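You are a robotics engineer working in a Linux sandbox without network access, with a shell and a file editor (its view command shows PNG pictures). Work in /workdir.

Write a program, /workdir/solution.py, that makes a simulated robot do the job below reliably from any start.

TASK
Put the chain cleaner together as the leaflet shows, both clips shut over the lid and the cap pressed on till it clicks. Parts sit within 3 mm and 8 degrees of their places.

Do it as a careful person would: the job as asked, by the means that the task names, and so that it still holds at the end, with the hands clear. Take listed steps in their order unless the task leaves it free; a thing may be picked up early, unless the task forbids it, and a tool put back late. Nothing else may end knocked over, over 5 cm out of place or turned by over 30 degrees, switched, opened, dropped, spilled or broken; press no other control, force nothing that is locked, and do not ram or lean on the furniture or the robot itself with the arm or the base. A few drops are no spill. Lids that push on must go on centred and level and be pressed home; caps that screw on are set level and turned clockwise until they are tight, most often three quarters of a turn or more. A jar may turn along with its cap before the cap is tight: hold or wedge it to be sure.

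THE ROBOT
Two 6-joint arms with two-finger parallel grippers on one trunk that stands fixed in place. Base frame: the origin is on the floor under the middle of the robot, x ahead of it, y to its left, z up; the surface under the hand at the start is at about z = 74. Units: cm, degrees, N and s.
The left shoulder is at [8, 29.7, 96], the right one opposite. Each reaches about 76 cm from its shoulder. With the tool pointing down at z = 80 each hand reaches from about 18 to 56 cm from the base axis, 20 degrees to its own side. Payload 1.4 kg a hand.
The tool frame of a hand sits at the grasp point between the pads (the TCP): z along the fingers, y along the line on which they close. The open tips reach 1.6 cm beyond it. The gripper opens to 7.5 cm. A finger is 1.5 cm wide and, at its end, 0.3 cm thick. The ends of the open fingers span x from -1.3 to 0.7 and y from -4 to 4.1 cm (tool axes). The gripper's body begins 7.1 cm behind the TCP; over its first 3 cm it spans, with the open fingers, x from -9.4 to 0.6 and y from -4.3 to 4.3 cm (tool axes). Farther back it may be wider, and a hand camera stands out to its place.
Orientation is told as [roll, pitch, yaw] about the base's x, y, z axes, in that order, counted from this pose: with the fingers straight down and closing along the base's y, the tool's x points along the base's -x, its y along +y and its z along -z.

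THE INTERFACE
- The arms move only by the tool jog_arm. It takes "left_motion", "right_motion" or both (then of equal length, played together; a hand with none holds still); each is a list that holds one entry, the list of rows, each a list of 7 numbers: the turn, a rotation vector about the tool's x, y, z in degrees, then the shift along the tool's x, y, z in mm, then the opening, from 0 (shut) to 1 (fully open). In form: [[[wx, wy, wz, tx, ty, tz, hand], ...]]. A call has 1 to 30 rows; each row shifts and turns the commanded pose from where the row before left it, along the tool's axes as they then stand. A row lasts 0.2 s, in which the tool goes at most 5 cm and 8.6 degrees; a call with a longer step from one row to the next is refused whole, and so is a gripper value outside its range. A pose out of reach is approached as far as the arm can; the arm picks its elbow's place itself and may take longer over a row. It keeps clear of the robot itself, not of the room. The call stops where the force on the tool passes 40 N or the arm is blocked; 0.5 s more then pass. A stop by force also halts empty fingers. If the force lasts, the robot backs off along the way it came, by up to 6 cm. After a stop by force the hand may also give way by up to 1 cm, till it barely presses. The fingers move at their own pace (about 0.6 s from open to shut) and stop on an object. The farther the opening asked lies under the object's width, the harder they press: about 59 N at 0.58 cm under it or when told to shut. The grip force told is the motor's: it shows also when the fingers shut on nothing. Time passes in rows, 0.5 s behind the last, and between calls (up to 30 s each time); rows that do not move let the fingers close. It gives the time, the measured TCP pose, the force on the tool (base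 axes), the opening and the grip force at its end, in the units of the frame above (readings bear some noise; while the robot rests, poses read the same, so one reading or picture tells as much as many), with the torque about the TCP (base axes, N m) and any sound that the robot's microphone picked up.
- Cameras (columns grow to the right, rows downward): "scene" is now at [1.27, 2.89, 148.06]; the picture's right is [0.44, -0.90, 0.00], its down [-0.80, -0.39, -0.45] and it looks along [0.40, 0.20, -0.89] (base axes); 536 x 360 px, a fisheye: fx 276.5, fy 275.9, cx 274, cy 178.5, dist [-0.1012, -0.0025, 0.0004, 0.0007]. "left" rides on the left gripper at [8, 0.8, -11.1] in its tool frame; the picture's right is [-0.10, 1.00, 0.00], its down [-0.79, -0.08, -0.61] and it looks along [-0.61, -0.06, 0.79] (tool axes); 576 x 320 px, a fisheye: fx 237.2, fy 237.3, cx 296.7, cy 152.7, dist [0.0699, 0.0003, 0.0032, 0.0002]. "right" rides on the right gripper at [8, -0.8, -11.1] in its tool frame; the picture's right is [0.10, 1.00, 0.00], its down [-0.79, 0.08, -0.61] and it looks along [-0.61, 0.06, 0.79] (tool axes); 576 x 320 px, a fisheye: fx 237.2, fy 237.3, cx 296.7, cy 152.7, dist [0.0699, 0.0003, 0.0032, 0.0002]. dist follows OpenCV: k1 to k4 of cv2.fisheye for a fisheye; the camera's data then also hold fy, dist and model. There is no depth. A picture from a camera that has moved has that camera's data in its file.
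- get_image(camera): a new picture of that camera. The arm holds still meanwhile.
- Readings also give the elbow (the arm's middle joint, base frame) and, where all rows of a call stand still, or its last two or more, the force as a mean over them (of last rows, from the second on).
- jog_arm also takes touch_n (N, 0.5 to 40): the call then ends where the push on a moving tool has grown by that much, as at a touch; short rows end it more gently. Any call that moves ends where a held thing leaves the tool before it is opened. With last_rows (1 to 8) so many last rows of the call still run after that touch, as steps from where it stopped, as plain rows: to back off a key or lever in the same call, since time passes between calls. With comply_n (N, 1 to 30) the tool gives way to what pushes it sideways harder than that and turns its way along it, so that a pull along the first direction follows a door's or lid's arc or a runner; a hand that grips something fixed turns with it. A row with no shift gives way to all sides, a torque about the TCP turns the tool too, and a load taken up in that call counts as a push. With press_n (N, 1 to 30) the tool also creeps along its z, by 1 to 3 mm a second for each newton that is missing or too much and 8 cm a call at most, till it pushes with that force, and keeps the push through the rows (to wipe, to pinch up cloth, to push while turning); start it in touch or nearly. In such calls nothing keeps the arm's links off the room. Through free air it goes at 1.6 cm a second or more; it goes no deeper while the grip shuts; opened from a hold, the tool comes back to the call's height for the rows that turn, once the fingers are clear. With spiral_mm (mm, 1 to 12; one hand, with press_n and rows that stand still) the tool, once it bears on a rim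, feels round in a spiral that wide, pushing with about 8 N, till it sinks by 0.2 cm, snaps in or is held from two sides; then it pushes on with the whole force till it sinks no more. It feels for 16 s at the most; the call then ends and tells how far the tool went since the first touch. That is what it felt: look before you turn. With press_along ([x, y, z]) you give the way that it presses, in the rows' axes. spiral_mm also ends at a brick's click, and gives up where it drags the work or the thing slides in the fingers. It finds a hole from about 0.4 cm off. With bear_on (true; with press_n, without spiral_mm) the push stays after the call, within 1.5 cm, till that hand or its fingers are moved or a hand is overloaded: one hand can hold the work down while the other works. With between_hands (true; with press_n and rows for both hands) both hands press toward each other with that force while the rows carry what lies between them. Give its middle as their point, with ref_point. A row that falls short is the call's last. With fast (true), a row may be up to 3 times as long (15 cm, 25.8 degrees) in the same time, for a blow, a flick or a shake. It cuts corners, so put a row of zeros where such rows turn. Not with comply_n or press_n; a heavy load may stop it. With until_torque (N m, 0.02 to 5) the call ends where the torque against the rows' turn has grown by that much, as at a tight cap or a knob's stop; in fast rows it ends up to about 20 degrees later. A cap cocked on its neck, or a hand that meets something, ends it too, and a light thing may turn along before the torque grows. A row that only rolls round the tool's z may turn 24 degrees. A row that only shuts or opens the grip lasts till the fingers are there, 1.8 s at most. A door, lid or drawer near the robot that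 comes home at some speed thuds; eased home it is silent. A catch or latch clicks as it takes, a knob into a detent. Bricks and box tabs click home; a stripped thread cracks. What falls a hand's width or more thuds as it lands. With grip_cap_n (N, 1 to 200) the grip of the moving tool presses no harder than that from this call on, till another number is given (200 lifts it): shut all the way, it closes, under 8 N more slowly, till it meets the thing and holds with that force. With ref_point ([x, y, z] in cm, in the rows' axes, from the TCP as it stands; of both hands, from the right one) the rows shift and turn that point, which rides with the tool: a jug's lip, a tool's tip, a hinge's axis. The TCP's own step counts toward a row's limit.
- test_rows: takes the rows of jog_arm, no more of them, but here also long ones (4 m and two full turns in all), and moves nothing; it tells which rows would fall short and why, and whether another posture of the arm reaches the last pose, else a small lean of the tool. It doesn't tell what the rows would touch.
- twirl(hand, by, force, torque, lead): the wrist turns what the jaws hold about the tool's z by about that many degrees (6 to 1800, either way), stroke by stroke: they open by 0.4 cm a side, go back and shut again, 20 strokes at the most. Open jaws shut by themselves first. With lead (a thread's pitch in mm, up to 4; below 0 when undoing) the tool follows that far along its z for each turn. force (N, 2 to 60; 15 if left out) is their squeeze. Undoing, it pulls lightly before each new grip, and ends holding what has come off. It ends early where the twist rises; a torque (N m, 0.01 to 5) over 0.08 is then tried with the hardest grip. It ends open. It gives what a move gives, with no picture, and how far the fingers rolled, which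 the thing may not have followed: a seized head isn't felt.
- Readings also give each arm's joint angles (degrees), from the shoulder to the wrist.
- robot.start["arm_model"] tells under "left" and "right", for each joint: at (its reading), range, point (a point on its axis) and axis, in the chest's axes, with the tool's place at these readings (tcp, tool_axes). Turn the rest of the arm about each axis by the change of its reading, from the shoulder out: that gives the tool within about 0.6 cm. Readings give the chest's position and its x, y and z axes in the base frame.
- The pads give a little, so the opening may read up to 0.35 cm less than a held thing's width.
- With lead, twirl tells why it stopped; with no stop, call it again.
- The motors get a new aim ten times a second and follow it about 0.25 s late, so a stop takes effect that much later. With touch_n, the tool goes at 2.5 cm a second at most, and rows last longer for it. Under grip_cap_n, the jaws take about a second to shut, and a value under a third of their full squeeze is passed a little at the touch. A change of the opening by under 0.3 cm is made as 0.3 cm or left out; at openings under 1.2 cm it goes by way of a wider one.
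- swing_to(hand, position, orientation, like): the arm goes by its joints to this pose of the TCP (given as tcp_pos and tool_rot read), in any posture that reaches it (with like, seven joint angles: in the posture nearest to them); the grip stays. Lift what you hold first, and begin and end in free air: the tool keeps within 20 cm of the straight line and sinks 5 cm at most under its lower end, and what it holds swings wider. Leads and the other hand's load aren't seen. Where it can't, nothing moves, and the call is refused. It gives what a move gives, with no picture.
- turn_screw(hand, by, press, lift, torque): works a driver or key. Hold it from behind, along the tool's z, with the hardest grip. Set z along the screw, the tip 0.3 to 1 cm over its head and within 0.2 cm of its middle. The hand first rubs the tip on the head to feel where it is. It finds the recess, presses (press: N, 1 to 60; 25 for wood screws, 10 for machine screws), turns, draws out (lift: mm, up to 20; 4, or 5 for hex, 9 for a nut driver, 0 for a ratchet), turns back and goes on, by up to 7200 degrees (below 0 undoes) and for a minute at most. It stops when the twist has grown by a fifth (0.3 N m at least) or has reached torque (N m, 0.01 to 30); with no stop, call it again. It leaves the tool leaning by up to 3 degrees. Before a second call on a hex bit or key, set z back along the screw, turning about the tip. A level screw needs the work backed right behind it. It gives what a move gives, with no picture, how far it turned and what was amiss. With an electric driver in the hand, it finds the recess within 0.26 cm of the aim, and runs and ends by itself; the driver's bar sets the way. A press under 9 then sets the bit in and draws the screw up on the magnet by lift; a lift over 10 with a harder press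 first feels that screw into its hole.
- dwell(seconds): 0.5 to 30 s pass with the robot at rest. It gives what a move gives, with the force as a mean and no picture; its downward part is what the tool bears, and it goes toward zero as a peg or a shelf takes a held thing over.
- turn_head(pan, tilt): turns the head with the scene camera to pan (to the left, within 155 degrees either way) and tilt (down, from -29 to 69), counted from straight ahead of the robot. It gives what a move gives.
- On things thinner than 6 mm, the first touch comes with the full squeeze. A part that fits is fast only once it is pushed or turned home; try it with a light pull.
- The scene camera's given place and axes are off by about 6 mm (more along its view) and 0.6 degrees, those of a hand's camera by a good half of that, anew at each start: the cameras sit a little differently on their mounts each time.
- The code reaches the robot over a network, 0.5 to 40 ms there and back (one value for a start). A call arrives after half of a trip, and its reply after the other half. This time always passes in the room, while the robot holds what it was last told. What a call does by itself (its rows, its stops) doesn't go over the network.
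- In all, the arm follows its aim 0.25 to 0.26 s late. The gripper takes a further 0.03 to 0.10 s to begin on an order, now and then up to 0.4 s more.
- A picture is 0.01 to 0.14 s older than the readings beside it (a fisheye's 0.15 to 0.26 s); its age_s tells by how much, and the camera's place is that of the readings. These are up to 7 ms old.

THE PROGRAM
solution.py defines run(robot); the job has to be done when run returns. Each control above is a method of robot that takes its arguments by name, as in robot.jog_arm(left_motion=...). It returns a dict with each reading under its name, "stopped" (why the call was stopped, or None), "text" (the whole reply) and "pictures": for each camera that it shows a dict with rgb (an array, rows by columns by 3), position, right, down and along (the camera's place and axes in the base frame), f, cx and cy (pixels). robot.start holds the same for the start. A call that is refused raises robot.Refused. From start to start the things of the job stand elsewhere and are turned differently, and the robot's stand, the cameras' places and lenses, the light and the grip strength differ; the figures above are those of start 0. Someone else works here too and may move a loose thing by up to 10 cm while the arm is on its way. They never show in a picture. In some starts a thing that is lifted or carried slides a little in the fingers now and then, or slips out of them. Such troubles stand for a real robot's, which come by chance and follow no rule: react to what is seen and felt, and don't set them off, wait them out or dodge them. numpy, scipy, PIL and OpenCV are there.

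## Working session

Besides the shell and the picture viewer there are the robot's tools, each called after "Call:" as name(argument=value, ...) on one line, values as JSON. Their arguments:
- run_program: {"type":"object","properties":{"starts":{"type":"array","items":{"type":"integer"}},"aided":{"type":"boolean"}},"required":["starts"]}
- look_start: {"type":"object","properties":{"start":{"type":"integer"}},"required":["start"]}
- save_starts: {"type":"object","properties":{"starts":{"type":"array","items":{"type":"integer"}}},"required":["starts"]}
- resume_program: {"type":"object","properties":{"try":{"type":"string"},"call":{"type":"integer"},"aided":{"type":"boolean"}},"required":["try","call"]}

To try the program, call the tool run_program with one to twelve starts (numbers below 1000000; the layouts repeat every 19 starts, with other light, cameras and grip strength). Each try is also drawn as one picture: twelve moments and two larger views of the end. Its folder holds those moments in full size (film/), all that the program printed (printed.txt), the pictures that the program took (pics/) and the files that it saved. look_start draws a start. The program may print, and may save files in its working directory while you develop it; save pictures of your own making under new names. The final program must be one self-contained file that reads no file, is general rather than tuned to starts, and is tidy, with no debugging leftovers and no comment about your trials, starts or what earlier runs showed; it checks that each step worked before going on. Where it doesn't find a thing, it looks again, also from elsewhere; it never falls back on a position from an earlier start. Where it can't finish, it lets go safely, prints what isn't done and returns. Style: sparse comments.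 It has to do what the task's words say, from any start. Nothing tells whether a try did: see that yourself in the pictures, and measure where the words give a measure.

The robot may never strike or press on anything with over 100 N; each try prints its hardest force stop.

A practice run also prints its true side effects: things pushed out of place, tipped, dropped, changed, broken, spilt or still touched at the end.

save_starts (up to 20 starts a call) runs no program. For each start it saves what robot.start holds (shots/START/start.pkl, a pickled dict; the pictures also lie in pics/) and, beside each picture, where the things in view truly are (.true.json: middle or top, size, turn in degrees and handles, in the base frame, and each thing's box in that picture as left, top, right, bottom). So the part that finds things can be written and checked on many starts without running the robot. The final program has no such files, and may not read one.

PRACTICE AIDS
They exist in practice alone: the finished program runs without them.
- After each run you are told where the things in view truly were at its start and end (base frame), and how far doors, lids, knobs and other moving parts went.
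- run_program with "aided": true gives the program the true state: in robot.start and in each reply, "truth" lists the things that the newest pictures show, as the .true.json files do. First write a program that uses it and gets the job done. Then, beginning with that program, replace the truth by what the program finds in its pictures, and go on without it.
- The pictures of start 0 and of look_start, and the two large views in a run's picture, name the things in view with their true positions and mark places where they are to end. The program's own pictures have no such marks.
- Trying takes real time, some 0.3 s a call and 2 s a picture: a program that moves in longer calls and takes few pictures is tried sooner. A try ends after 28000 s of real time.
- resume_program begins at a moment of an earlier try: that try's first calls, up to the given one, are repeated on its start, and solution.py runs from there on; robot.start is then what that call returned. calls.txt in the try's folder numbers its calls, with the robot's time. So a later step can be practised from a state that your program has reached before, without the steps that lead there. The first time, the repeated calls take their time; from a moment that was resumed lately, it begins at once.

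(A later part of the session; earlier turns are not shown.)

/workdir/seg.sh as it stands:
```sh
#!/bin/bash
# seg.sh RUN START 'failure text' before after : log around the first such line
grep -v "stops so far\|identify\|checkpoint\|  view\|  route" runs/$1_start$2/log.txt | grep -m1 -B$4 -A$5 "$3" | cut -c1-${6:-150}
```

```bash
cd /workdir && cat src/m_job.py
```

```text
# ---------------------------------------------------------------- the job

class Seat:
    """A part's place, how far above it the part meets a rim, and the play that it has there."""

    def __init__(self, place, entry, play, turns, top, base="tub", tip=(0, 0, 0), span=(0, 0), floor=0.0, ceiling=np.inf,
                 dip=0.45, sunk=0.17, above=((0.2, 0, 0.5),), lead=(0, 0), sight=(0, 1, 0), limits=(0.27, 6)):
        self.place, self.entry, self.play, self.base = shift(*place), entry, np.array(play), base
        self.tolerance = spread(*0.75 * self.play, 0.12, *turns)
        self.tip = shift(*tip)  # the point that goes in first
        self.ends = np.array([(*span, 0)]) * [[1], [-1]]  # from there to both ends that must sink in
        self.floor, self.ceiling = floor, ceiling  # the fingertips end between these heights
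        self.top = top  # where to press on the part
        self.above = above  # the way down to the opening
        self.lead = np.array([*lead, 0])  # where to aim first
        self.dip, self.sunk, self.sight, self.limits = dip, sunk, sight, limits

    def chance(self, errors, soft):
        x, y, yaw = np.abs(np.moveaxis(errors, -1, 0))
        return sigmoid((self.play[0] - x) / soft) * sigmoid((self.play[1] - y - yaw * self.ends[0, 0]) / soft)


def wheel_seat(x):
    return Seat((x, 0, 4.1), 0.97, (0.12, 0.05), (1.2, 8, 1.5), (0, 0, 1.6), span=(0, 1.5), floor=4.9, sunk=0.31, limits=(0.3, 10))


SEATS = {
    "magnet": Seat((*CUP, 0.35), 1.05, (0.055, 0.055), (2, 2, 10), (0, 0, 2.2), ceiling=1.95,
                   above=((0, -0.6, 2), (0, -0.5, 0.6), (0.2, 0, 0.5)), limits=(0.5, 14)),
    "sponge": Seat((6.11, 0, 0.35), 3.25, (0.11, 0.12), (1.2, 1.2, 1.5), (0, 0, 5.35), floor=5.25,
                   above=((-0.25, 0, 1.8), (-0.25, 0, 0.5))),
    "brush 1": wheel_seat(NOTCHES[0]),
    "paddle": wheel_seat(NOTCHES[1]),
    "brush 2": wheel_seat(NOTCHES[2]),
    "handle": Seat((SLOT - 0.04, -6.72, 0.2), 2.42, (0.05, 0.06), (1.5, 1.5, 2), (0, 2.3, 2.1), tip=(0, 4.3, 0), dip=0.3,
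                   above=((0, -0.6, 1.5), (0, -0.6, 0.6), (0.2, -0.05, 0.5)), lead=(0.04, 0.05), sight=(-0.75, 0.65, 0), limits=(0.3, 6)),
    "lid": Seat((0, 0, 4.25), 0.55, (0.2, 0.1), (1.2, 0.7, 0.7), (-1.5, 0, 2.8), span=(7.5, 0),
                above=((3.5, 0, 1.5), (-0.6, 0.2, 1.5, 6, 18, 1.2), (-0.6, 0.2, 0.5, 6, 18, 1.2)), limits=(0.3, 3)),
    "cap": Seat((0, 0, 3.05), 0.62, (0.055, 0.055), (1.5, 1.5, 15), (0, 0, 1.26), base="lid", dip=0.35, limits=(0.35, 8)),
}
HEEL = shift(-7.5, 2.2)  # the corner of the lid that goes on first
CLIP_STROKE = ((65, 45), (50, 38), (35, 28), (22, 15), (12, 0))  # the clip's angle and the hand's lean
HEAD_VIEWS = ((35, 55), (-18, 55), (10, 55))
GAP = 0.25
SLIM = 1.5


class Job(Hands):
    def __init__(self, robot):
        super().__init__(robot)
        self.site, self.done = None, []

    def unknown(self):
        return [name for name, thing in self.things.items() if thing.T is None]

    def scan(self, views=HEAD_VIEWS):
        """Maps the table with the head camera. Gives, for each missing thing, places where it may be."""
        hints = []
        for hand in HANDS:
            self.park(hand)
        for pan, tilt in views:
            self.rig.turn_head(pan, tilt)
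            picture = self.rig.look("scene")
            self.finder.map(picture)
            for name in self.unknown():
                hints += [(score, name, T[:3, 3]) for score, T in self.finder.search(picture, name) if score > 0.3]
        return [hint[1:] for hint in sorted(hints, key=lambda h: (h[1] != "tub", -h[0]))]

    def lid_dropped(self, near):
        lid = self.things["lid"]
        return lid.T is None and lid.last is not None and np.linalg.norm((lid.last - near)[:2]) < 15

    def inspect(self, point):
        """Looks at a place from near by, and takes in whatever missing thing shows there."""
        views, point = [], point + (0, 0, 4 * self.lid_dropped(point))
        for hand in HANDS:
            busy = [self.planner.claim(other(hand))] if self.held(other(hand)) else []
            cost, q = self.planner.view(hand, point[None], lambda d: 1.5 * (1 + d[2]), keep_clear=busy)
            views.append((cost + 4 * bool(self.held(hand)), q, hand))
        _, q, hand = min(views, key=lambda v: v[0])
        if q is None:
            return
        self.travel(hand, q, None if self.held(hand) else OPEN)
        self.see(hand, *[name for name, thing in self.things.items() if thing.T is not None and thing.parent is None])
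        for name in self.unknown():
            identify = self.finder.identify_dropped if name == "lid" and self.lid_dropped(point) else self.finder.identify
            identify(self.picture, name)
        self.finder.map(self.picture)

    def search(self, *wanted):
        """Looks till the wanted things are known: where they were, where the head camera hints, then everywhere."""
        def visit(places):
            looked, glimpses = [], self.finder.glimpses
            while (glimpses or places) and set(wanted) & set(self.unknown()):
                name, point = (glimpses or places).pop(0)
                if name in self.unknown() and all(np.linalg.norm(point - p) > 5 for p in looked):
                    looked.append(point)
                    self.inspect(np.r_[point[:2], TABLE + 1.5])

        around = [(0, 0, 0)] + [apply(turn(z=a), np.array([7, 0, 0])) for a in self.planner.random.uniform(0, 120) + np.arange(0, 360, 120)]
        visit([(name, self.things[name].last + step) for name in wanted if self.things[name].last is not None for step in around])
        for thorough in (False, True):
            missing = [name for name in wanted if name in self.unknown()]
            if missing:
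                visit([hint for hint in self.scan() if hint[0] in missing])
            if missing and thorough:
                spots = self.finder.blind_spots()
                visit([(name, point) for point in spots for name in missing])

    def prepare(self):
        for hand in HANDS:
            self.rig.follow(hand, self.rig.joint_path(hand, [PARK]), OPEN)
            if hand not in self.world.calibrated:
                self.rig.look(hand)
        for name, point in self.scan():
            if name in self.unknown() and name == "tub":
                self.inspect(point)
        self.search(*KINDS)

    def seek(self, *names):
        """Looks for some things, and for whatever else has gone from its place, so that nothing is set on it."""
        lost = [n for n in self.unknown() if n in names or self.things[n].last is not None and not self.things[n].sought]
        self.search(*lost)
        for name in lost:
            self.things[name].sought += 1

    def need(self, name):
        self.seek(name)
        if name in self.unknown():
            raise Failed(f"the {name} was not found")

    def move(self, name, aside=False):
        """Carries a thing to a better place. Where it is hemmed in, its neighbour is set aside instead."""
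        _, pick, goal = self.planner.transfer(name, self.goals(name)[aside:], name != "tub")
        if pick is None:
            if self.things[name].parent is None:
                self.planner.stubborn[name] += 1
                neighbours = self.planner.near(apply(self.world.pose(name), self.world.cloud(name)), 2.5, name)
                if neighbours and not aside and self.planner.stubborn[name] % 2 and not self.things[name].leans():
                    self.move(neighbours[0], aside=True)
                self.lose(name)
            raise Failed(f"the {name} is out of reach")
        say("  move", name, pick.hand, round(pick.cost, 1), goal[:2, 3], round(yaw_of(goal)))  #D
        self.take(name, pick)
        self.put_down(pick.hand, name, goal)

    def misplaced(self, coming=None):
        """Chooses the site for the work, where the left hand works well and the right one can watch.
        Gives the things to be moved for it."""
        self.need("tub")
        tub, site = self.world.pose("tub"), self.planner.work_pose()
        patience = np.inf if "handle" in self.done else 6 if self.done else 3
        if self.things["tub"].parent is None and self.planner.site_cost(tub) < self.planner.site_cost(site) + patience:
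            self.site = tub
            return [name for name in self.planner.in_the_way(tub) if name != coming and self.planner.stubborn[name] < 2]
        self.site = site
        return self.planner.in_the_way(site) + ["tub"]

    def goals(self, name):
        return [(0, self.site)] * (name == "tub") + self.planner.spots(name, self.site)

    def set_up_tub(self, coming):
        for _ in range(8):
            names = self.misplaced(coming)
            if not names:
                return
            self.move(names[0])
        raise Failed("the tub could not be set up")

    def fetch(self, name):
        for hop in range(4):
            self.need(name)
            picks = self.planner.picks(name, "left", True)
            if picks and picks[0].cost < 2.5 + 2 * hop:
                return self.take(name, picks[0])
            self.move(name)
        raise Failed(f"the {name} could not be taken")

    def holding(self, name, x, y, z, pitch=0, roll=0, yaw=0):
        """The left hand's pose that has the part so far from its mouth. The lid may lean on its heel."""
        lean = HEEL @ turn(z=yaw) @ turn(y=-pitch) @ turn(x=-roll) @ inv(HEEL)
        return self.mouth(name) @ shift(x, y, z) @ lean @ inv(self.things[name].T @ SEATS[name].tip)

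    def watch(self, name):
        """Sets the right hand's camera to see a part's place from the front, out of the left hand's way."""
        seat, planner, width = SEATS[name], self.planner, self.rig.arms["left"].width + 1
        poses = [self.holding(name, *at) for at in ((0, 0, 0), (0, 0, -seat.entry), (0, 0, 3.5), *seat.above)]
        joints = [q for q in (self.rig.solve("left", T) for T in poses) if q is not None] + [self.rig.joints("left")]
        claims, palm = [planner.claim("left", q, width) for q in joints], [(None, MODELS["palm"][0], poses[0], None)]
        length = 1 + seat.ends[0, 0]
        points = apply(self.mouth(name), box(-length, length, -0.3 * length, 0.3 * length, -2, 2))
        front, own = self.world.pose("tub")[:3, :3] @ seat.sight, unit(points.mean(0) - apply(poses[0], np.array(LENS)))
        for extra in (0, 1.5, 3.5):
            _, q = planner.view("right", points, lambda d: 4 * (d @ own) ** 2 + (1 - d @ front), SLIM,
                                [(centres, radii + extra) for centres, radii in claims], palm, aside=38)
            if q is not None:
                self.travel("right", q, SLIM)
                if self.rig.hindrance("left", joints, width) != "arm":
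                    self.unsettle_arm("right")
                    return self.realign("right", name, "tub")
        raise Failed("the right hand finds no place to watch from")

    def check_work(self, name, hands=HANDS):
        """Updates the part and the tub, and makes sure that both are there."""
        work, there = [name, "tub"] + ["lid"] * (name == "cap"), []
        for hand in hands:
            covered = name == "lid" and np.linalg.norm(self.offset(name)[0][:2]) < 2
            there.append(self.check_grip(hand, *work[:1 if covered else None]) if self.held(hand) == name else self.see(hand, *work))
        if all(not seen.get("tub") and not seen.get("lid") for seen in there):
            if not self.finder.identify(self.picture, "tub"):
                self.lose("tub")
            raise Moved("the tub is not where it was")
        return [seen[name] for seen in there]

    def mouth(self, name):
        seat = SEATS[name]
        return self.world.pose(seat.base) @ shift(z=seat.entry) @ seat.place @ seat.tip

    def offset(self, name):
        """The part's error from its mouth in x, y and yaw, and the height of its higher end."""
        T = inv(self.mouth(name)) @ self.world.pose(name) @ SEATS[name].tip
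        return np.r_[T[:2, 3], np.radians(yaw_of(T))], apply(T, SEATS[name].ends)[:, 2].max()

    def approach(self, name):
        above = SEATS[name].above
        for points in (above[:1], above[1:]):
            if points:
                self.check_work(name)
                self.rig.line("left", [self.holding(name, *point) for point in points])

    def start_afresh(self, name):
        """Goes back up, and doubts what the pictures have told so far."""
        way = [(0, 0, 1.5), SEATS[name].above[0]] if name == "lid" else SEATS[name].above[::-1]
        self.rig.line("left", [self.holding(name, *point) for point in way])
        for moved in (name, "tub"):
            self.unsettle(moved)
        for hand in HANDS:
            self.unsettle_arm(hand)
        self.check_work(name, ["left"])
        self.realign("right", name, "tub")

    def engage(self, name):
        """Feels for the opening with the part. Each miss tells where the opening is not."""
        seat = SEATS[name]
        guesses = self.planner.random.standard_t(4, (3000, 3)) * (0.05, 0.05, 0.001 * seat.ends[0, 0]) + seat.lead
        belief = np.ones(len(guesses))
        for _ in range(3):
            self.approach(name)
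            if self.hop(name, guesses, belief):
                return
            self.start_afresh(name)
            belief **= 0.6
        raise Failed(f"the {name} does not go in")

    def hop(self, name, guesses, belief):
        """Sets the part down by the shoulder alone, on one likely place after another. Tells whether it sank in."""
        rig, thing, seat, rim = self.rig, self.things[name], SEATS[name], 0.0

        def swung(height):
            return rig.joints("left") + np.eye(6)[1] * (height - self.offset(name)[1]) / down[2]

        for hop in range(8):
            down = rig.arms["left"].kin.jacobian(rig.joints("left"), self.mouth(name)[:3, 3])[:3, 1]
            aim = seat.lead if belief.min() == 1 else guesses[(seat.chance(guesses[:500, None] - guesses, 0.02) @ belief).argmax()]
            for _ in range(1 if hop else 2):
                if hop % 2 == 0:
                    self.check_work(name)
                goal = shift(*down * GAP / down[2]) @ self.mouth(name) @ pose(rot((0, 0, aim[2])), (*aim[:2], rim))
                if np.abs(self.miss("left", thing.T @ seat.tip, goal, seat.tolerance, False)[0][3:5]).max() > 3.5:
                    say("    ASKEW")  #D
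                    self.approach(name)
                error = self.steer("left", thing.T @ seat.tip, goal, seat.tolerance, arc=True)
                if self.offset(name)[1] > rim + GAP + 0.9:
                    raise Failed(f"something is in the way of the {name}")
            if (error * seat.tolerance)[:2].max() > 0.2:
                say("    WIDE", error)  #D
                return False
            inside = rig.tool_at("left", swung(rim - 0.12))
            deeper = shift(*-0.08 * unit(down[:2]), -seat.dip) @ inside
            rig.follow("left", [swung(rim - 0.12)] * 3 + rig.straight("left", [inside, deeper], 0.15), free=False)
            landed, height = self.offset(name)
            say("    HOP", name, hop, self.steered, 10 * aim * (1, 1, 5.7), 10 * landed * (1, 1, 5.7), round(10 * height, 1))  #D
            self.unsettle("tub", 0.15)
            if height < rim - seat.sunk:
                self.unsettle("tub")
                self.unsettle(name, 0.5)
                self.check_work(name)
                say("    IN?", round(10 * self.offset(name)[1], 1))  #D
                if self.offset(name)[1] < rim - seat.sunk:
                    return True
            landed[:2] -= (down @ self.mouth(name)[:3, :2]) / down[2] * min(0, height - rim)
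            belief *= 1 - 0.8 * seat.chance(landed - guesses, 0.012)
            rim += 0.5 * np.clip(self.offset(name)[1] - rim, -0.05, 0.15)
            rig.follow("left", [swung(rim + GAP + 0.1)])
        return False

    def hook_lid(self):
        """Hooks the leaning lid over a corner of the tub. While it swings level, it draws the tub along,
        first lengthways and then sideways, and so lines it up."""
        lid = self.things["lid"]

        def hover(*point):
            self.steer("left", lid.T @ HEEL, self.holding("lid", *point) @ lid.T @ HEEL, SEATS["lid"].tolerance, tries=4)
            self.tell("HOVER")  #D

        def draw(points, x, y):
            self.rig.line("left", [self.holding("lid", *point) for point in points], step=0.11, free=False)
            self.things["tub"].T = self.things["tub"].T @ shift(x, y)
            self.unsettle("tub", 0.8)
            self.check_work("lid", ["right"])
            self.tell("DRAWN")  #D

        for _ in range(5):
            self.approach("lid")
            for z in (0.2, -0.4):
                self.check_work("lid", ["right"])
                self.rig.line("left", [self.holding("lid", -0.6, 0.2, z, 6, 18, 1.2)], step=0.2, free=False)
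                hover(-0.6, 0.2, z, 6, 18, 1.2)
            draw([(0.2, 0.2, -0.4, 6, 18, 1.2), (0.3, 0.2, -0.4, 2, 18, 1.2), (0.6, 0.2, -0.4, 0, 18, 1.2)], 0.55, 0)
            draw([(0.2, -0.2, -0.4, 0, 18), (0.2, -0.45, -0.4, 0, 7), (0.2, -0.8, -0.42, 0, 2), (0.2, -0.85, -0.45)], 0.15, -0.8)
            if self.offset("lid")[1] > -0.3 and np.abs(self.offset("lid")[0][:2]).max() < 0.3:
                draw([(0, 0, -0.75)], 0, 0)
            self.check_work("lid")
            self.tell("LEVEL")  #D
            if self.offset("lid")[1] < -0.17:
                return
            self.start_afresh("lid")
        raise Failed("the lid does not go on")

    def tell(self, label):  #D
        T = inv(self.mouth("lid")) @ self.world.pose("lid")  #D
        say("    " + label, self.steered, "heel", 10 * ((T @ HEEL)[:3, 3] - HEEL[:3, 3]), "rot", np.degrees(rotvec(T[:3, :3])), "high", round(10 * self.offset("lid")[1], 1), self.rig.reply["left_ft_force"])  #D

    def lower(self, name):
        """Leads an engaged part down to its seat. Gives False if it proves to stand on the rim after all."""
        world, seat, before = self.world, SEATS[name], np.inf
        for push in range(8):
            height = self.offset(name)[1]
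            tips = (inv(world.pose(seat.base)) @ world.pose("left") @ shift(z=1.6))[2, 3]
            left = np.clip(height + seat.entry, tips - seat.ceiling, tips - seat.floor)
            say("    DOWN", push, round(height + seat.entry, 2), round(tips - seat.floor, 2), self.rig.reply["left_ft_force"])  #D
            stalled = before - left < 0.04
            if left < 0.14 or stalled and left < (0.32 if push < 4 else max(0.4, seat.entry / 2)):
                return True
            if push and left > min(1, 0.7 * seat.entry) and height > -0.45:
                return False
            step = min(left + 0.1 + 0.12 * push, max(1.0, left / 2), tips - seat.floor)
            way = [(0, 0, height - step)]
            if push > 2 and stalled and left > 0.4:  # caught on a ledge
                x, y = -0.07 * unit(self.offset(name)[0][:2])
                way = [(x, y, height + 0.2), (x, y, height - step)]
            self.rig.line("left", [self.holding(name, *point) for point in way], step=0.3, free=False)
            self.unsettle("tub")
            self.unsettle(name, 0.3)
            self.check_work(name)
            before = left
        raise Failed(f"the {name} jams")

    def insert(self, name):
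        """Brings the held part into its place and lets it go."""
        seat = SEATS[name]
        checkpoint(self, "insert")  #D
        self.travel("left", shift(z=2.5) @ self.holding(name, *seat.above[0]))
        self.unsettle(name, 0.3)
        self.unsettle("tub", 0.3)
        self.check_grip("left", name, "tub")
        self.watch(name)
        for _ in range(3):
            if name == "lid":
                self.hook_lid()
            else:
                self.engage(name)
            if self.lower(name):
                break
            self.start_afresh(name)
        else:
            raise Failed(f"the {name} stays on the rim")
        self.let_go("left", name, 0.45)
        self.world.put(name, seat.base, seat.place, np.zeros(6))
        self.lift("left", 4)

    def sits(self, name, slack=1.0):
        """Looks at a part that was let go, and tells whether it is in its place."""
        seat = SEATS[name]
        self.unsettle("tub", 0.5)
        self.unsettle(name)
        if True not in self.check_work(name):
            self.lose(name)
            raise Failed(f"the {name} is not in its place")
        T, axis = inv(seat.place) @ self.things[name].T, 1 if self.things[name].kind in (*REST, "handle") else 2
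        errors = np.maximum(apply(T @ seat.tip - seat.tip, seat.ends), (-np.inf, -np.inf, -0.1))
        distance, angle = np.linalg.norm(errors, axis=1).max(), np.degrees(np.arccos(min(1, T[axis, axis])))
        say("    SEATED", name, 10 * (T @ seat.tip - seat.tip)[:3, 3], round(angle, 1), round(10 * distance, 1))  #D
        return distance < slack * seat.limits[0] and angle < seat.limits[1]

    def second_look(self, name):
        point, depth, _, yaws, _ = GRIPS[KINDS[name]][0]
        self.need("tub")
        self.travel("left", shift(z=5) @ self.world.pose("tub") @ SEATS[name].place @ grasp(point, depth, yaws[0], 0), OPEN)
        return self.sits(name)

    def press(self, name, forces, aside=0.0):
        """Presses on a fitted part with the shut fingers, harder and harder till it clicks."""
        rig, world, tips, yaw = self.rig, self.world, shift(z=1.6), GRIPS[KINDS[name]][0][3][0]

        def goal(up):
            point = apply(world.pose(name), np.array(SEATS[name].top) + (0, aside, 0))
            return shift(*point + (0, 0, up)) @ turn(z=yaw_of(world.pose("tub")) + yaw) @ pose(DOWN)

        self.travel("left", goal(3) @ inv(tips), 0)
        rig.line("left", [goal(0.7) @ inv(tips)])
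        self.check_work(name)
        self.steer("left", tips, goal(0.4), spread(0.12, 0.12, 0.2, 2, 2, 5), arc=True)
        rig.line("left", [goal(-0.1) @ inv(tips)], free=False)
        for force in forces:
            rig.bear_down("left", force, tips[:3, 3])
            say("    PRESS", force, rig.reply["left_ft_force"], 10 * (inv(goal(0)) @ world.pose("left") @ tips)[:3, 3], rig.heard)  #D
            if self.clicked():
                break
        rig.bear_down("left", 0, tips[:3, 3])
        self.lift("left", 3)

    def clicked(self):
        return "snap" in self.rig.heard or "click" in self.rig.heard

    def fit(self, name):
        if self.things[name].parent == "tub" and self.second_look(name):
            return
        if self.held("left") != name:
            self.set_up_tub(name)
            self.fetch(name)
        self.rig.heard = ""
        self.insert(name)
        placed = self.sits(name)
        if name == "cap":
            if placed:
                self.press(name, (8, 14, 20, 26, 31))
                placed = self.clicked()
        elif (name == "lid" or not placed) and np.linalg.norm((self.things[name].T - SEATS[name].place)[:2, 3]) < 0.5:
            self.press(name, (20,) if name == "lid" else (6,))
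            placed = self.sits(name, 1.45 if KINDS[name] in REST else 1)  # a seated wheel is half hidden
        if not placed:
            raise Failed(f"the {name} does not sit right")

    def shut_clip(self, side):
        """Swings a clip up with one finger of the leaning hand, then squeezes it home."""
        rig, world, finger = self.rig, self.world, shift(0, side * OPEN / 2, 1.1)
        width = 3.3 + (3.3 if world.clips[-side] < 5 else 2.48)

        def lip(angle, lean, out=0.0, back=0.0):
            point, slant = apply(clip_pose(side, angle), np.array([0, 0.6, 2.26])), turn(x=-side * lean) @ turn(y=-pitch * lean)
            return world.pose("tub") @ shift(1.3, *point[1:]) @ slant @ pose(DOWN) @ shift(0, side * out, -back)

        self.need("tub")
        self.park("right")
        if world.clips[side] < 80:
            rig.heard = ""
            self.press("lid", (22,), 1.3 * side)
        rooms = {}
        for pitch in (0, 0.2, 0.4, 0.6):  # tilting the hand as well draws the wrist away from what stands behind
            joints = [rig.solve("left", lip(*at) @ inv(finger), 5) for at in ((80, 48, 0.5), (80, 48, 0.7, 4), *CLIP_STROKE)]
            room = 0 if joints[0] is None else self.planner.room(*self.planner.balls("left", joints[0], OPEN), [])
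            rooms[pitch] = min(0.5, room) - pitch - 10 * sum(q is None for q in joints)
        pitch = max(rooms, key=rooms.get)
        say("    pitch", rooms)  #D
        self.travel("left", lip(80, 48, 0.7, 4) @ inv(finger), OPEN)
        for back in (1.5, 0):
            self.check_work("lid", ["left"])
            rig.line("left", [lip(80, 48, 0.5, back) @ inv(finger)])
        self.check_work("lid", ["left"])
        self.steer("left", finger, lip(80, 48, 0.3), spread(0.25, 0.2, 0.2, 3, 3, 3), tries=4)
        rig.line("left", [lip(*at) @ inv(finger) for at in CLIP_STROKE], step=0.4, free=False)
        world.set_clips({side: 14})
        self.unsettle("tub", 0.5)
        self.see("left", "tub", "lid")
        rig.line("left", [world.pose("tub") @ grasp((1.1, side * (3.3 - width / 2), 5.45), 0.5, 0, 0)], free=False)
        rig.heard = ""
        for force in (15, 25, 36, 48):
            rig.grip("left", 0, force)
            reached = rig.arms["left"].width
            say("    CLIP", side, force, reached, rig.reply["left_grasp_force"], rig.heard)  #D
            if self.clicked() or reached < width:
                break
        rig.grip("left", OPEN)
        self.lift("left", 4)
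        self.unsettle("tub")
        if not self.clicked() and abs(reached - width + 0.1) > 0.15:
            raise Failed("a clip does not shut")
        world.set_clips({side: 0})
        self.check_work("lid", ["left"])

    def recover(self, keep=None, stuck=False):
        """Frees the hands and puts down what they hold, except for a part to be kept for another try."""
        for hand in HANDS:
            self.rig.reset_command(hand)
        self.separate()
        for hand in HANDS:
            name = self.held(hand)
            if name and self.rig.arms[hand].width < 0.6:
                self.lose(name)
            if self.world.pose(hand)[2, 3] < TABLE + 11:
                if not self.held(hand) and self.rig.arms[hand].opening == 0:
                    self.rig.grip(hand, self.rig.arms[hand].width + 1)
                self.lift(hand, 4)
        for hand in sorted(HANDS, key=lambda h: -self.world.pose(h)[2, 3]) if stuck else ():
            with suppress(Failed):
                self.park(hand)
        for hand in filter(self.held, HANDS):
            name = self.held(hand)
            self.seek()
            if "tub" in self.unknown() or self.misplaced() or (hand, name) != ("left", keep):
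                self.put_down(hand, name, self.planner.set_down(name, self.goals(name)))

    def attempt(self, step, *arguments, tries=9):
        keep, reasons = None, []
        for n in range(tries):
            try:
                if n:
                    self.recover(keep, stuck=reasons[-1] in reasons[:-1])
                say("STEP", step.__name__, arguments, n)  #D
                checkpoint(self)  #D
                return step(*arguments)
            except Failed as reason:
                say("  FAILED", reason)  #D
                checkpoint(self, "failed")  #D
                reasons.append(str(reason))
                keep = arguments[0] if isinstance(reason, Moved) and step == self.fit else None
                if n == tries - 1:
                    raise

    def withdraw(self):
        self.recover()
        for hand in HANDS:
            self.park(hand)

    def assemble(self):
        """Does the steps in the leaflet's order. Gives those that are not done, and why."""
        steps = {name: (self.fit, name) for name in SEATS if name != "cap"}
        steps.update({"back clip": (self.shut_clip, 1), "front clip": (self.shut_clip, -1), "cap": (self.fit, "cap")})
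        try:
            self.attempt(self.prepare, tries=3)
            for name, step in steps.items():
                self.attempt(*step)
                self.done.append(name)
        except Failed as reason:
            return [name for name in steps if name not in self.done], reason
        return [], None
```

```bash
cd /workdir && ./seg.sh 053 134 'cannot reach' 25 45 170
```

```text
      [92] l magnet 0.82 tub 0.86 rel.err [ 1.2  2.6 -0.3] -2.8 true [ 1.  -7.8 55.5] y-44 t0
      REALIGN {'right': np.float64(0.8129032258064516), 'magnet': np.float64(0.5806451612903226), 'tub': np.float64(0.4385026737967914)} [np.float64(0.07560483870967738),
      [98] l magnet 0.86 tub 0.87 rel.err [1.3 2.9 0.2] -2.9 true [ 1.  -7.8 55.5] y-44 t0
      [99] r magnet 0.68 tub 0.83 rel.err [1.3 3.  0.3] -2.9 true [ 1.  -7.8 55.5] y-44 t0
      [101] l magnet 0.82 tub 0.80 rel.err [0.9 3.  0.9] -3.0 true [-0.7 -6.3 29.5] y-44 t1
      [102] r magnet 0.57 tub 0.83 rel.err [0.9 3.  0.7] -3.0 true [-0.7 -6.3 29.5] y-44 t1
      [104] l magnet 0.75 tub 0.47 rel.err [0.7 2.9 0.3] -3.0 true [ 2.7 -1.6 16.5] y-44 t0
      [105] r magnet 0.45 tub 0.81 rel.err [0.7 2.8 0.2] -3.0 true [ 2.7 -1.6 16.5] y-44 t0
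      [108] l magnet 0.73 tub 0.48 rel.err [1.1 3.4 0.2] -2.9 true [ 1.4 -1.1 12.5] y-45 t1
      [109] r magnet 0.44 tub 0.82 rel.err [1.1 3.4 0.2] -2.9 true [ 1.4 -1.1 12.5] y-45 t1
    HOP magnet 0 0 [0. 0. 0.] [ 0.   0.1 -1.4] -6.3
      [111] l magnet 0.77 tub 0.44 rel.err [1.2 3.3 0.7] -2.9 true [ 0.1 -0.6  3.5] y-45 t2
      [112] r magnet 0.29 tub 0.83 rel.err [1.2 3.3 0.7] -2.9 true [ 0.1 -0.6  3.5] y-45 t2
    IN? -6.1
    DOWN 0 0.44 2.06 [0.5, -0.8, -0.7]
      [114] l magnet 0.77 tub 0.44 rel.err [1.3 2.1 0.6] -2.6 true [-0.3  0.4  0.5] y-44 t1
      [115] r tub 0.80 err [ 3.4  6.2 -0.1] 2.6
    DOWN 1 0.13 1.74 [-0.5, -0.8, 0.6]
      [118] l magnet 0.62 tub 0.49 rel.err [ 1.1  2.  -0.7] -2.5 true [-0.3  0.4  0.5] y-44 t0
      MOVED magnet 0.29 0.55
      [119] r magnet 0.81 tub 0.80 rel.err [-0.7 -0.4 -4.1] -2.5 true [-0.3  0.4  0.5] y-44 t0
    SEATED magnet [-2.1 -1.8 -3.4] 3.5 2.9
STEP fit ('sponge',) 0
  move sponge left 9.9 [41.5  1. ] 180
      [125] l sponge 0.94 err [ 5.5 23.  -0. ] 8.0
  FAILED the left hand cannot reach there
STEP fit ('sponge',) 1
  move sponge left 10.5 [41.5  1. ] 180
      [130] l sponge 0.90 err [ 6.1 23.  -0. ] 7.5
      [132] l sponge 0.87 err [ 6.3 23.3 -0.1] 6.9
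      [137] l sponge 0.90 err [ 6.1 23.3 -0.1] 7.3
    took sponge width 2.79 7.8
      [145] l sponge 0.30 err [ 5.6 22.4  0.4] 6.2
      [147] l sponge 0.32 err [ 6.2 22.7 -0.6] 6.3
      [151] l sponge 0.27 err [14.7  2.4  4.5] 5.2
    set down 0.31 2.3 0.8
      [158] l sponge 0.92 paddle 0.05 err [16.4  2.4  0. ] 3.4
      [161] l sponge 0.74 tub 0.94 paddle 0.29 cap 0.95 err [12.1  8.3 -0. ] 6.4
      [163] l sponge 0.89 tub 0.93 paddle 0.74 cap 0.87 err [12.   8.2 -0. ] 4.8
      [165] l sponge 0.74 tub 0.91 paddle 0.67 cap 0.84 err [11.7  8.1 -0. ] 4.5
    took sponge width 2.49 8.5
      [170] l sponge 0.78 err [12.1  7.9 -0.3] 2.5
      [172] l sponge 0.87 err [11.7  7.7 -0.6] 2.6
      [174] l sponge 0.87 tub 0.72 rel.err [-0.9  1.3  0. ] 0.3 true [-3.3  3.8 73.5] y0 t1
      [181] l sponge 0.83 tub 0.72 rel.err [-0.9  1.3 -0. ] 0.3 true [-3.3  3.8 73.5] y0 t1
      [182] r sponge 0.89 tub 0.72 rel.err [-1.5  0.9  1.1] 0.1 true [-3.3  3.8 73.5] y0 t1
      [184] l sponge 0.86 tub 0.69 rel.err [-1.1  1.6  1.4] 0.2 true [-2.1  1.  49.5] y0 t1
      [185] r sponge 0.89 tub 0.73 rel.err [-1.   1.6  1.2] 0.0 true [-2.1  1.  49.5] y0 t1
      [187] l sponge 0.86 tub 0.65 rel.err [-1.4  1.8  0.9] 0.1 true [-2.1  1.  36.5] y0 t1
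      [188] r sponge 0.64 tub 0.72 rel.err [-1.3  1.8  0.8] -0.0 true [-2.1  1.  36.5] y0 t1
      [191] l sponge 0.86 tub 0.65 rel.err [-1.   1.3  0.6] -0.2 true [ 1.1  1.3 34.5] y1 t1
      [192] r sponge 0.64 tub 0.76 rel.err [-0.9  1.3  0.5] -0.3 true [ 1.1  1.3 34.5] y1 t1
    HOP sponge 0 0 [0. 0. 0.] [-1.7  0.4  0.7] -7.1
      [194] l sponge 0.90 tub 0.65 rel.err [-1.1  3.  -0.2] -0.3 true [-0.4 -0.4 25.5] y1 t1
      [195] r sponge 0.65 tub 0.73 rel.err [-0.7  3.  -0.7] -0.4 true [-0.4 -0.4 25.5] y1 t1
    IN? -7.6
    DOWN 0 2.49 2.13 [-4.9, 2.5, -1.0]
      [197] l sponge 0.94 tub 0.65 rel.err [-0.3  2.3 -0.2] 0.0 true [ 0.1  0.9 13.5] y0 t1
      [198] r sponge 0.82 tub 0.76 rel.err [-0.3  2.2 -0.2] 0.1 true [ 0.1  0.9 13.5] y0 t1
    DOWN 1 1.34 0.99 [0.0, -0.2, -0.4]
      [200] l sponge 0.88 tub 0.61 rel.err [-0.4  2.8 -0.4] -0.9 true [-0.8  0.5  2.5] y1 t1
      [201] r sponge 0.47 tub 0.74 rel.err [-0.4  2.7 -0.4] -0.8 true [-0.8  0.5  2.5] y1 t1
    DOWN 2 0.22 -0.12 [-2.8, 1.0, 0.0]
      [204] l sponge 0.80 tub 0.62 rel.err [-0.4  2.3 -0.2] -0.8 true [-0.8  0.5  0.5] y0 t0
      [205] r sponge 0.91 tub 0.78 rel.err [-0.2  2.2 -0.7] -1.0 true [-0.8  0.5  0.5] y0 t0
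    SEATED sponge [-0.1  0.4 -0.1] 1.0 0.4
STEP fit ('brush 1',) 0
      [211] l brush 1 0.79 tub 0.69 err [-0.4  5.7  0.5] 1.9
      [213] l brush 1 0.62 tub 0.71 err [-0.3  5.7  0.5] 2.0
      [215] l brush 1 0.43 tub 0.66 err [-0.2  5.5 -0.5] 2.0
    took brush 1 width 1.95 18.1
```

```bash
cd /workdir && grep -v "stops so far\|  view\|  route" runs/053_start134/log.txt | grep -m1 -A60 "STEP fit ('handle',) 0" | cut -c1-190
```

```text
STEP fit ('handle',) 0
  <checkpoint 345 >
  move handle right 2.1 [39.   3.5] 90
      [360] r handle 0.00 tub 0.85 err [20.6 20.2  0.5] -1.9
      identify handle [22.2 31.5] 0 0.66 0.85 
      identify handle [22.3 32.4] 180 0.63 0.83 
      identify handle [45.6 36.8] -170 0.4 0.58 
    LOST handle
      identify handle [22.2 31.5] 0 0.66 0.85 
      identify handle [22.3 32.4] 180 0.63 0.83 
      identify handle [45.6 36.8] -170 0.4 0.58 
  FAILED the handle is not where it was
  <checkpoint 360 failed>
STEP fit ('handle',) 1
  <checkpoint 363 >
      [377] l tub 0.39 err [ 5.4  5.  -0.2] 1.5
      identify handle [22.8 27.1] -178 0.91 1.83 
      identify handle [22.8 27.1] 2 0.89 1.35 
      identify handle [22.7 29.8] 2 0.61 0.99 
      identify handle [22.7 29.9] -178 0.57 0.89 
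  move handle right 2.7 [34.  1.] 120
      [395] r handle 0.18 tub 0.72 err [2.  1.9 0.5] 1.6
      identify handle [22.5 32.6] 0 0.8 1.0 
      identify handle [22.5 32.8] 180 0.75 0.84 
    LOST handle
      identify handle [22.5 32.6] 0 0.8 1.0 
      identify handle [22.5 32.8] 180 0.75 0.84 
  FAILED the handle is not where it was
  <checkpoint 395 failed>
STEP fit ('handle',) 2
  <checkpoint 401 >
      [404] l tub 0.29 err [ 5.2  4.3 -0.2] 1.5
      identify handle [22.7 27.2] -178 0.88 1.79 
      identify handle [22.7 27.1] 2 0.83 1.26 
      identify handle [14.8 15.2] -178 0.52 0.86 
      identify handle [14.7 14.6] 0 0.52 0.85 
  move handle right 2.7 [34.  1.] 120
      [422] r handle 0.21 tub 0.68 err [1.7 1.1 0.5] 1.7
      identify handle [22.5 32.2] 0 0.8 1.0 
      identify handle [22.5 32.5] 180 0.77 0.96 
    LOST handle
      identify handle [22.5 32.2] 0 0.8 1.0 
      identify handle [22.5 32.5] 180 0.77 0.96 
  FAILED the handle is not where it was
  <checkpoint 422 failed>
STEP fit ('handle',) 3
  <checkpoint 428 >
      [431] l tub 0.56 cap 0.49 err [ 5.1  4.6 -0.2] 1.6
      identify handle [22.6 27.2] -178 0.8 1.64 
      identify handle [22.6 27. ] 2 0.76 1.19 
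      identify handle [14.9  3.7] -172 0.64 1.38 
      identify handle [15.3  3.2] 12 0.62 1.06 
  move handle right 2.7 [34.  1.] 120
      [449] r handle 0.21 tub 0.68 err [1.1 1.3 0.5] 1.9
      identify handle [22.4 32. ] 0 0.81 1.0 
      identify handle [22.5 32.6] 180 0.78 0.94 
    LOST handle
      identify handle [22.4 32. ] 0 0.81 1.0 
      identify handle [22.5 32.6] 180 0.78 0.94 
  FAILED the handle is not where it was
  <checkpoint 449 failed>
```

```bash
cd /workdir && cat src/i_find.py
```

```text
# ---------------------------------------------------------------- finding things

CELLS = np.moveaxis(np.mgrid[10:90.0, -50:70.0], 0, 2)
CELLS = np.dstack([CELLS, np.full(CELLS.shape[:2], TABLE)])


def in_reach(p):
    return (p[..., 0] > 17) & (p[..., 0] < 84) & (p[..., 1] > -38) & (p[..., 1] < 58)


class Finder:
    """Searches pictures for the things, and maps what else stands on the table."""

    def __init__(self, world):
        self.world = world
        self.bare = np.zeros(CELLS.shape[:2], bool)
        self.seen, self.paper, self.paint = (self.bare.copy() for _ in range(3))
        self.eye, self.room, self.glimpses, self.views = None, None, [], []

    def covered(self, eye, bodies):
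        rays = (CELLS - eye).reshape(-1, 3)
        hidden = sum(np.isfinite(solid.hit(apply(inv(T), eye), rays @ T[:3, :3])) for _, solid, T, _ in bodies)
        return ndimage.binary_dilation(hidden.reshape(self.bare.shape) > 0, np.ones((3, 3)), 2)

    def map(self, picture):
        camera = self.world.camera(picture)[0]
        uv = picture.project(apply(inv(camera), CELLS))
        free = picture.shows(uv, 6) & (unit(CELLS - camera[:3, 3])[..., 2] < -0.5)
        free &= ~self.covered(camera[:3, 3], self.world.bodies())
        self.bare |= free & (sample(picture.likeness("table"), uv) > 0.5)
        self.paint |= free & (sample(picture.likeness("paint"), uv) > 0.5)
        if picture.camera == "scene":
            self.eye = camera[:3, 3]
            self.seen |= free
            self.paper |= free & (sample(picture.likeness("paper"), uv) > 0.5)
        self.build()

    def explain(self, name):
        self.seen &= ~self.covered(self.eye, [b for b in self.world.bodies() if b[0] == name])
        self.build()

    def block(self, points):
        """Marks the table under some points as taken."""
        near = np.linalg.norm(CELLS[:, :, None, :2] - points[::3, :2], axis=3).min(2) < 1.5
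        self.seen, self.bare = self.seen | near, self.bare & ~near
        self.build()

    def past_front_edge(self):
        """The cells on the table or behind it. Before it the head camera sees the floor."""
        cells = np.argwhere(ndimage.binary_opening(self.bare))
        if len(cells) < 100:
            return np.ones_like(self.bare)
        outline = cv2.convexHull(np.int32(np.r_[cells, cells + 9 * (cells + CELLS[0, 0, :2] - self.eye[:2])][:, ::-1]))
        return cv2.fillConvexPoly(np.zeros(self.bare.shape, np.uint8), outline, 1) > 0

    def build(self):
        """Large white patches are upright sheets, painted ones may be stands; the other clutter counts as low."""
        clutter = ndimage.binary_opening(self.seen & ~self.bare, np.ones((2, 2)))
        standing = clutter & self.past_front_edge()
        sheets = ndimage.label(ndimage.binary_closing(self.paper & ~self.bare, iterations=3) & standing)[0]
        large = np.bincount(sheets.ravel())[sheets] * (sheets > 0) > 130
        tall = ndimage.binary_dilation(ndimage.binary_fill_holes(large), iterations=3, mask=clutter)
        stands = ndimage.binary_dilation(ndimage.binary_opening(self.paint & standing, np.ones((2, 2))), iterations=2)
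        self.room = [ndimage.distance_transform_edt(~m) - ndimage.distance_transform_edt(m) if m.any() else np.full(m.shape, 99)
                     for m in (clutter, stands, tall)]

    def clearance(self, p):
        """Distance of points from the clutter."""
        at = (p[:, :2] - CELLS[0, 0, :2])[:, ::-1]
        low, stands, tall = (sample(np.float32(room), at) for room in self.room)
        z = p[:, 2] - TABLE
        return np.min([np.maximum(low, z - 4.2), np.maximum(stands, z - 17), np.maximum(tall + 0.15 * z, z - 28)], 0)

    def blind_spots(self):
        """Places all over the table, beginning with those where most is unexplained."""
        table = ndimage.binary_closing(self.bare, iterations=5) & in_reach(CELLS)
        doubt, spots = ndimage.gaussian_filter(np.float32(table & ~self.bare), 3) + 1e-3 * table, []
        while doubt.max() > 5e-4 and len(spots) < 10:
            spots.append(CELLS[np.unravel_index(doubt.argmax(), doubt.shape)])
            doubt[np.linalg.norm(CELLS - spots[-1], axis=2) < 14] = 0
        return spots

    def seeds(self, picture, camera, thing, rest, others):
        """Places on the table where a patch of the thing's colour lies."""
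        solid = thing.solids[0][0]
        centre = apply(rest, solid.centre)
        uv = picture.pixels()[::2, ::2]
        spots = on_plane(camera, picture.ray(uv), TABLE + centre[2])
        usable = in_reach(spots) & picture.shows(uv)
        if picture.camera in HANDS:
            usable = usable * np.clip(2 - np.linalg.norm(spots - camera[:3, 3], axis=2) / 27, 0, 1)
        if not usable.any():
            return []
        size = min(solid.radius, 0.4 * solid.radius + 0.6) * picture.focal[0] / (camera[2, 3] - TABLE) / 1.3
        like = np.max([picture.likeness(s.colour) for s, _ in self.world.assembly(thing.name) if s.radius >= solid.radius], 0)
        wood = picture.likeness("wood")
        response = cv2.GaussianBlur(like, (0, 0), 0.5 * size) * cv2.GaussianBlur(wood, (0, 0), 2 * size + 1)
        response = response[::2, ::2] * usable
        peaks = (response == ndimage.maximum_filter(response, 2 * int(0.6 * size + 1) + 1)) & (response > 0.05)
        spots = spots[peaks][np.argsort(-response[peaks])]
        for _, other, T, _ in others:
            spots = spots[~(other.hit(apply(inv(T), camera[:3, 3]), (spots - camera[:3, 3]) @ T[:3, :3]) < 1.1)]
        return spots[:6]

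    def rate(self, picture, camera, thing, T, others, window):
        """Score of a pose on the table, and the pose slid to where it fits best."""
        mine = [(None, solid, T @ local, None) for solid, local in self.world.assembly(thing.name)]
        centre = apply(T, mine[0][1].centre)
        scale = picture.focal[0] / np.linalg.norm(centre - camera[:3, 3])
        score, offset, share = self.world.match(picture, camera, mine, others, window * scale, on_wood=True)
        moved = on_plane(camera, picture.ray(picture.project(apply(inv(camera), centre)) + offset), centre[2])
        return score * min(1.0, 0.3 + share), shift(*(moved - centre)) @ T

    def settle(self, picture, camera, thing, T, others, period):
        """The best few turns and shifts of a pose on the table, with their scores."""
        def turned(T, angle, window):
            centre = apply(T, thing.solids[0][0].centre)
            return self.rate(picture, camera, thing, shift(*centre) @ turn(z=angle) @ shift(*-centre) @ T, others, window)

        tries = [turned(T, a, 0.4 + 0.5 * thing.solids[0][0].radius) for a in np.arange(0, max(min(period, 180), 1), 22.5)]
        scores = np.array([score for score, _ in tries])
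        peaks = (scores >= np.maximum(np.roll(scores, 1), np.roll(scores, -1))) & (scores > max(0.2, 0.88 * scores.max()))
        out = []
        for i in np.flatnonzero(peaks)[:3]:
            for flip in (0, 180) if period == 360 else (0,):
                best = turned(tries[i][1], flip, 1.0)
                for angle in (10, 5, 2.5) if period else ():
                    best = max([best] + [turned(best[1], a, 0.5) for a in (-angle, angle)], key=lambda t: t[0])
                out.append(best)
        return out

    def search(self, picture, name):
        """Poses on the table at which the picture may show the thing, best first."""
        thing, camera = self.world.things[name], self.world.camera(picture)[0]
        others = [b for b in self.world.bodies() if b[0] != name and self.world.root(b[0]) != name]
        solid, out = thing.solids[0][0], []
        for fallen, rest in enumerate(thing.rests):
            found, period = [], 180 if fallen else PERIOD.get(thing.kind, 180)
            for spot in self.seeds(picture, camera, thing, rest, others):
                if all(np.linalg.norm(spot - apply(T, solid.centre)) > 0.8 * solid.radius for _, T in found):
                    found += self.settle(picture, camera, thing, shift(*spot[:2], TABLE) @ rest, others, period)
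            out += found
        return sorted(out, key=lambda t: -t[0])

    def lean(self, thing):
        """The pose near its last place, at any height and slant, that covers most of its colours in the latest views."""
        layers, (x, y, _) = [], thing.last
        for picture, camera in self.views[-5:]:
            uv = picture.pixels()[::2, ::2]
            for (solid, _), weight in zip(thing.solids, (1, 5)):
                gain = weight * (picture.likeness(solid.colour)[::2, ::2] - 0.45) * picture.shows(uv)
                layers.append((picture, inv(camera), solid.points[::len(solid.points) // 60 + 1], np.float32(gain)))

        def judge(choice):
            T, score = shift(*choice[:3]) @ turn(z=choice[5]) @ turn(y=choice[4]) @ turn(x=choice[3]), 0
            for picture, view, points, gain in layers:
                outline = cv2.convexHull(np.int32(8 * picture.project(apply(view @ T, points))))
                score += np.vdot(cv2.fillConvexPoly(np.zeros_like(gain), outline, 1, shift=4), gain)
            return score, T, choice

        random = np.random.default_rng(len(self.views))
        low, high = np.array([(x - 12, y - 12, TABLE, -55, -40, -30), (x + 12, y + 12, TABLE + 7, 55, 40, 210)])
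        found = [judge(random.uniform(low, high)) for _ in range(1500)]
        for size in np.geomspace(0.1, 0.006, 20):
            found = sorted(found, key=lambda t: -t[0])[:20]
            found += [judge(np.clip(random.normal(choice, size * (high - low)), low, high)) for _, _, choice in found * 10]
        return max(found, key=lambda t: t[0])[1]

    def identify_dropped(self, picture, name):
        """Takes a dropped thing into the world, however it has come to rest. That needs several views."""
        world, thing = self.world, self.world.things[name]
        self.views.append((picture, world.camera(picture)[0]))
        if len(self.views) < 3:
            return
        world.put(name, None, self.lean(thing), spread(0.4, 0.4, 0.4, 5, 3, 3))
        x, P, share = world.fit(picture, [name], False, world.fit(picture, [name])[0])
        T, (score, _, shown) = world.frame(name, x)[0], world.overlay(picture, name, x)
        say("      leaning", T[:3, 3], round(yaw_of(T)), round(np.degrees(np.arccos(T[2, 2]))), share[name], score, shown)  #D
        if T[2, 3] > PROPPED and shown > 0.6 and (share[name] or 0) + score > 1.5:
            return world.accept(x, P)
        thing.T = None
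        self.glimpses += [(name, T[:3, 3])] * bool(score > 0.6)
        if T[2, 3] < PROPPED or len(self.views) > 4:
            self.identify(picture, name)

    def identify(self, picture, name):
        """Takes the thing into the world if a hand's picture shows it beyond doubt."""
        world, thing = self.world, self.world.things[name]
        before, fits = (world.x.copy(), world.P.copy(), thing.parent, thing.T), []
        found = self.search(picture, name)[:4 * len(thing.rests)]
        for score, T in found:
            reverse = PERIOD.get(thing.kind) == 360 and T[:3, 0] @ found[0][1][:3, 0] < -0.9
            if (found[0][0] if reverse else score) > 0.42 and np.linalg.norm(T[:3, 3] - picture.given[:3, 3]) < 46:
                world.put(name, None, T, np.zeros(6))
                world.loosen(name, spread(2, 2, 0.01, 0.1, 0.1, 6), pose(T[:3, :3].T))
                if name == "paddle":
                    world.turn_blades(picture)
                x, P, share = world.fit(picture, [name], slide=False)
                others = [b for b in world.bodies(x) if b[0] != name and world.root(b[0]) != name]
                quality = (share[name] or 0) + self.rate(picture, world.camera(picture, x)[0], thing, world.frame(name, x)[0], others, 0)[0]
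                say("      identify", name, T[:2, 3], round(yaw_of(T)), round(score, 2), round(quality, 2), "" if T[2, 2] > 0.9 else T[2, :3])  #D
                fits.append((quality, T, x, P))
                world.things["paddle"].shape(MODELS["paddle"])
        world.x, world.P, thing.parent, thing.T = before
        if not fits:
            return False
        quality, T, x, P = max(fits, key=lambda fit: fit[0])
        rivals = [fit[0] for fit in fits if PERIOD.get(thing.kind) == 360 and fit[1][:3, 0] @ T[:3, 0] < 0]
        least = 1.15 if name == "paddle" and T[2, 2] > 0.9 else 1.2 if name == "tub" else 1.3
        expected = thing.last is not None and np.linalg.norm(T[:2, 3] - thing.last[:2]) < 14
        least -= min(0.4, 0.08 + 0.12 * thing.sought) if expected else min(0.24, 0.08 * thing.sought)
        too_far = np.linalg.norm(T[:3, 3] - picture.given[:3, 3]) - 24 - 1.7 * thing.solids[0][0].radius
        if quality < max([least + 0.1 * np.clip(too_far, 0, 3.2)] + [rival + 0.08 for rival in rivals]):
            self.glimpses += [(name, T[:3, 3])] * bool(quality > least)
            return False
        thing.parent, thing.T = None, T
        world.accept(x, P)
        self.explain(name)
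        return True
```

```bash
cd /workdir && export OMP_NUM_THREADS=1 OPENBLAS_NUM_THREADS=1 && python3 raw.py 053 134 1 360 377 395 404 && cat raw.py show.py rv.py
```

```text
from off import *
# raw.py run start scale calls... : whole pictures
run,n,sc=sys.argv[1],int(sys.argv[2]),float(sys.argv[3]); want=list(map(int,sys.argv[4:])); ims=[]
for e in load(run,n):
    if e[0]=='pic' and e[5] in want:
        im=cv2.resize((255*(e[2]['rgb'][...,::-1]/255.)**0.8).astype(np.uint8),(int(576*sc),int(320*sc)),interpolation=cv2.INTER_CUBIC)
        if e[1]!='scene': im=cv2.rotate(im,cv2.ROTATE_180)
        im=np.ascontiguousarray(im); cv2.putText(im,f'{e[5]} {e[1]}',(2,12),0,.45,(0,0,255),1); ims.append(im)
k=max(1,int(1400/ims[0].shape[1]))
while len(ims)%k and len(ims)>k: ims.append(ims[0]*0)
cv2.imwrite('tmp/s.png',np.vstack([np.hstack(ims[i:i+k]) for i in range(0,len(ims),k)]))
from off import *
# show.py run start names scale calls...
run,n,names,sc=sys.argv[1],int(sys.argv[2]),sys.argv[3].split(','),float(sys.argv[4]); want=list(map(int,sys.argv[5:])); w=mkworld(n); ims=[]
names=[x.replace('_',' ') for x in names]; raw='raw' in names
for e in load(run,n):
    if e[0]=='pic' and e[5] in want:
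        restore(w,e[6] if len(e)>6 else e[3],True); pic=w.picture(e[1],e[2]); cam=w.camera(pic)[0]; B=w.bodies()
        im=cv2.resize((255*(e[2]['rgb'][...,::-1]/255.)**0.7).astype(np.uint8),None,fx=sc,fy=sc,interpolation=cv2.INTER_CUBIC)
        for k,b in enumerate(B):
            if b[0] in names and b[1].colour and not raw:
                p,o,ol=w.visible(pic,cam,B,k)
                for u,l in zip((pic.project(apply(inv(cam)@b[2],p))+.5)*sc-.5,ol): cv2.circle(im,(int(round(u[0])),int(round(u[1]))),1 if sc>3 else 0,(0,255,0) if l else (0,200,255),-1)
        pad=int(([x[1:] for x in names if x[0]=='+']+[22])[0])
        if w.known(names[0]):
            U=pic.project(apply(inv(cam)@w.pose(names[0]),w.things[names[0]].cloud() if names[0] in w.things else box(-1,1,-2,2,0,1.6)))
            a=(np.maximum(U.min(0)-pad,0)*sc).astype(int); b=((U.max(0)+pad)*sc).astype(int); im=im[a[1]:b[1],a[0]:b[0]]
        if im.size==0: continue
        if e[1]!='scene': im=cv2.rotate(im,cv2.ROTATE_180)
        im=np.ascontiguousarray(im); cv2.putText(im,str(e[5]),(2,12),0,.45,(0,0,255),1); ims.append(im)
H=max(i.shape[0] for i in ims); rows=[[]]
for i in ims:
    if sum(j.shape[1] for j in rows[-1])+i.shape[1]>1400 and rows[-1]: rows.append([])
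    rows[-1].append(i)
rows=[np.hstack([np.pad(i,((0,max(j.shape[0] for j in r)-i.shape[0]+2),(0,2),(0,0))) for i in r]) for r in rows]; W=max(r.shape[1] for r in rows)
cv2.imwrite('tmp/s.png',np.vstack([np.pad(r,((0,0),(0,W-r.shape[1]),(0,0))) for r in rows]))
from off import *
import sys,re
exec(open('dev.py').read().replace("def say(*a):","def say_(*a):"))
say=core.say=lambda *a:None
core.checkpoint=lambda *a:None
def rv(run,st,pat,k=0):
    run=f'{run}_start{st}'
    class FR:
        start=pickle.load(open(f'shots/{int(st)%19}/start.pkl','rb')); Refused=Exception
        def test_rows(s,**k): return {'text':''}
    n=pat if isinstance(pat,int) else int(re.findall(pat+r"[^\n]*\n  <checkpoint (\d+) ",open(f'runs/{run}/log.txt').read())[k])
    return revive(FR(),run,n)
```

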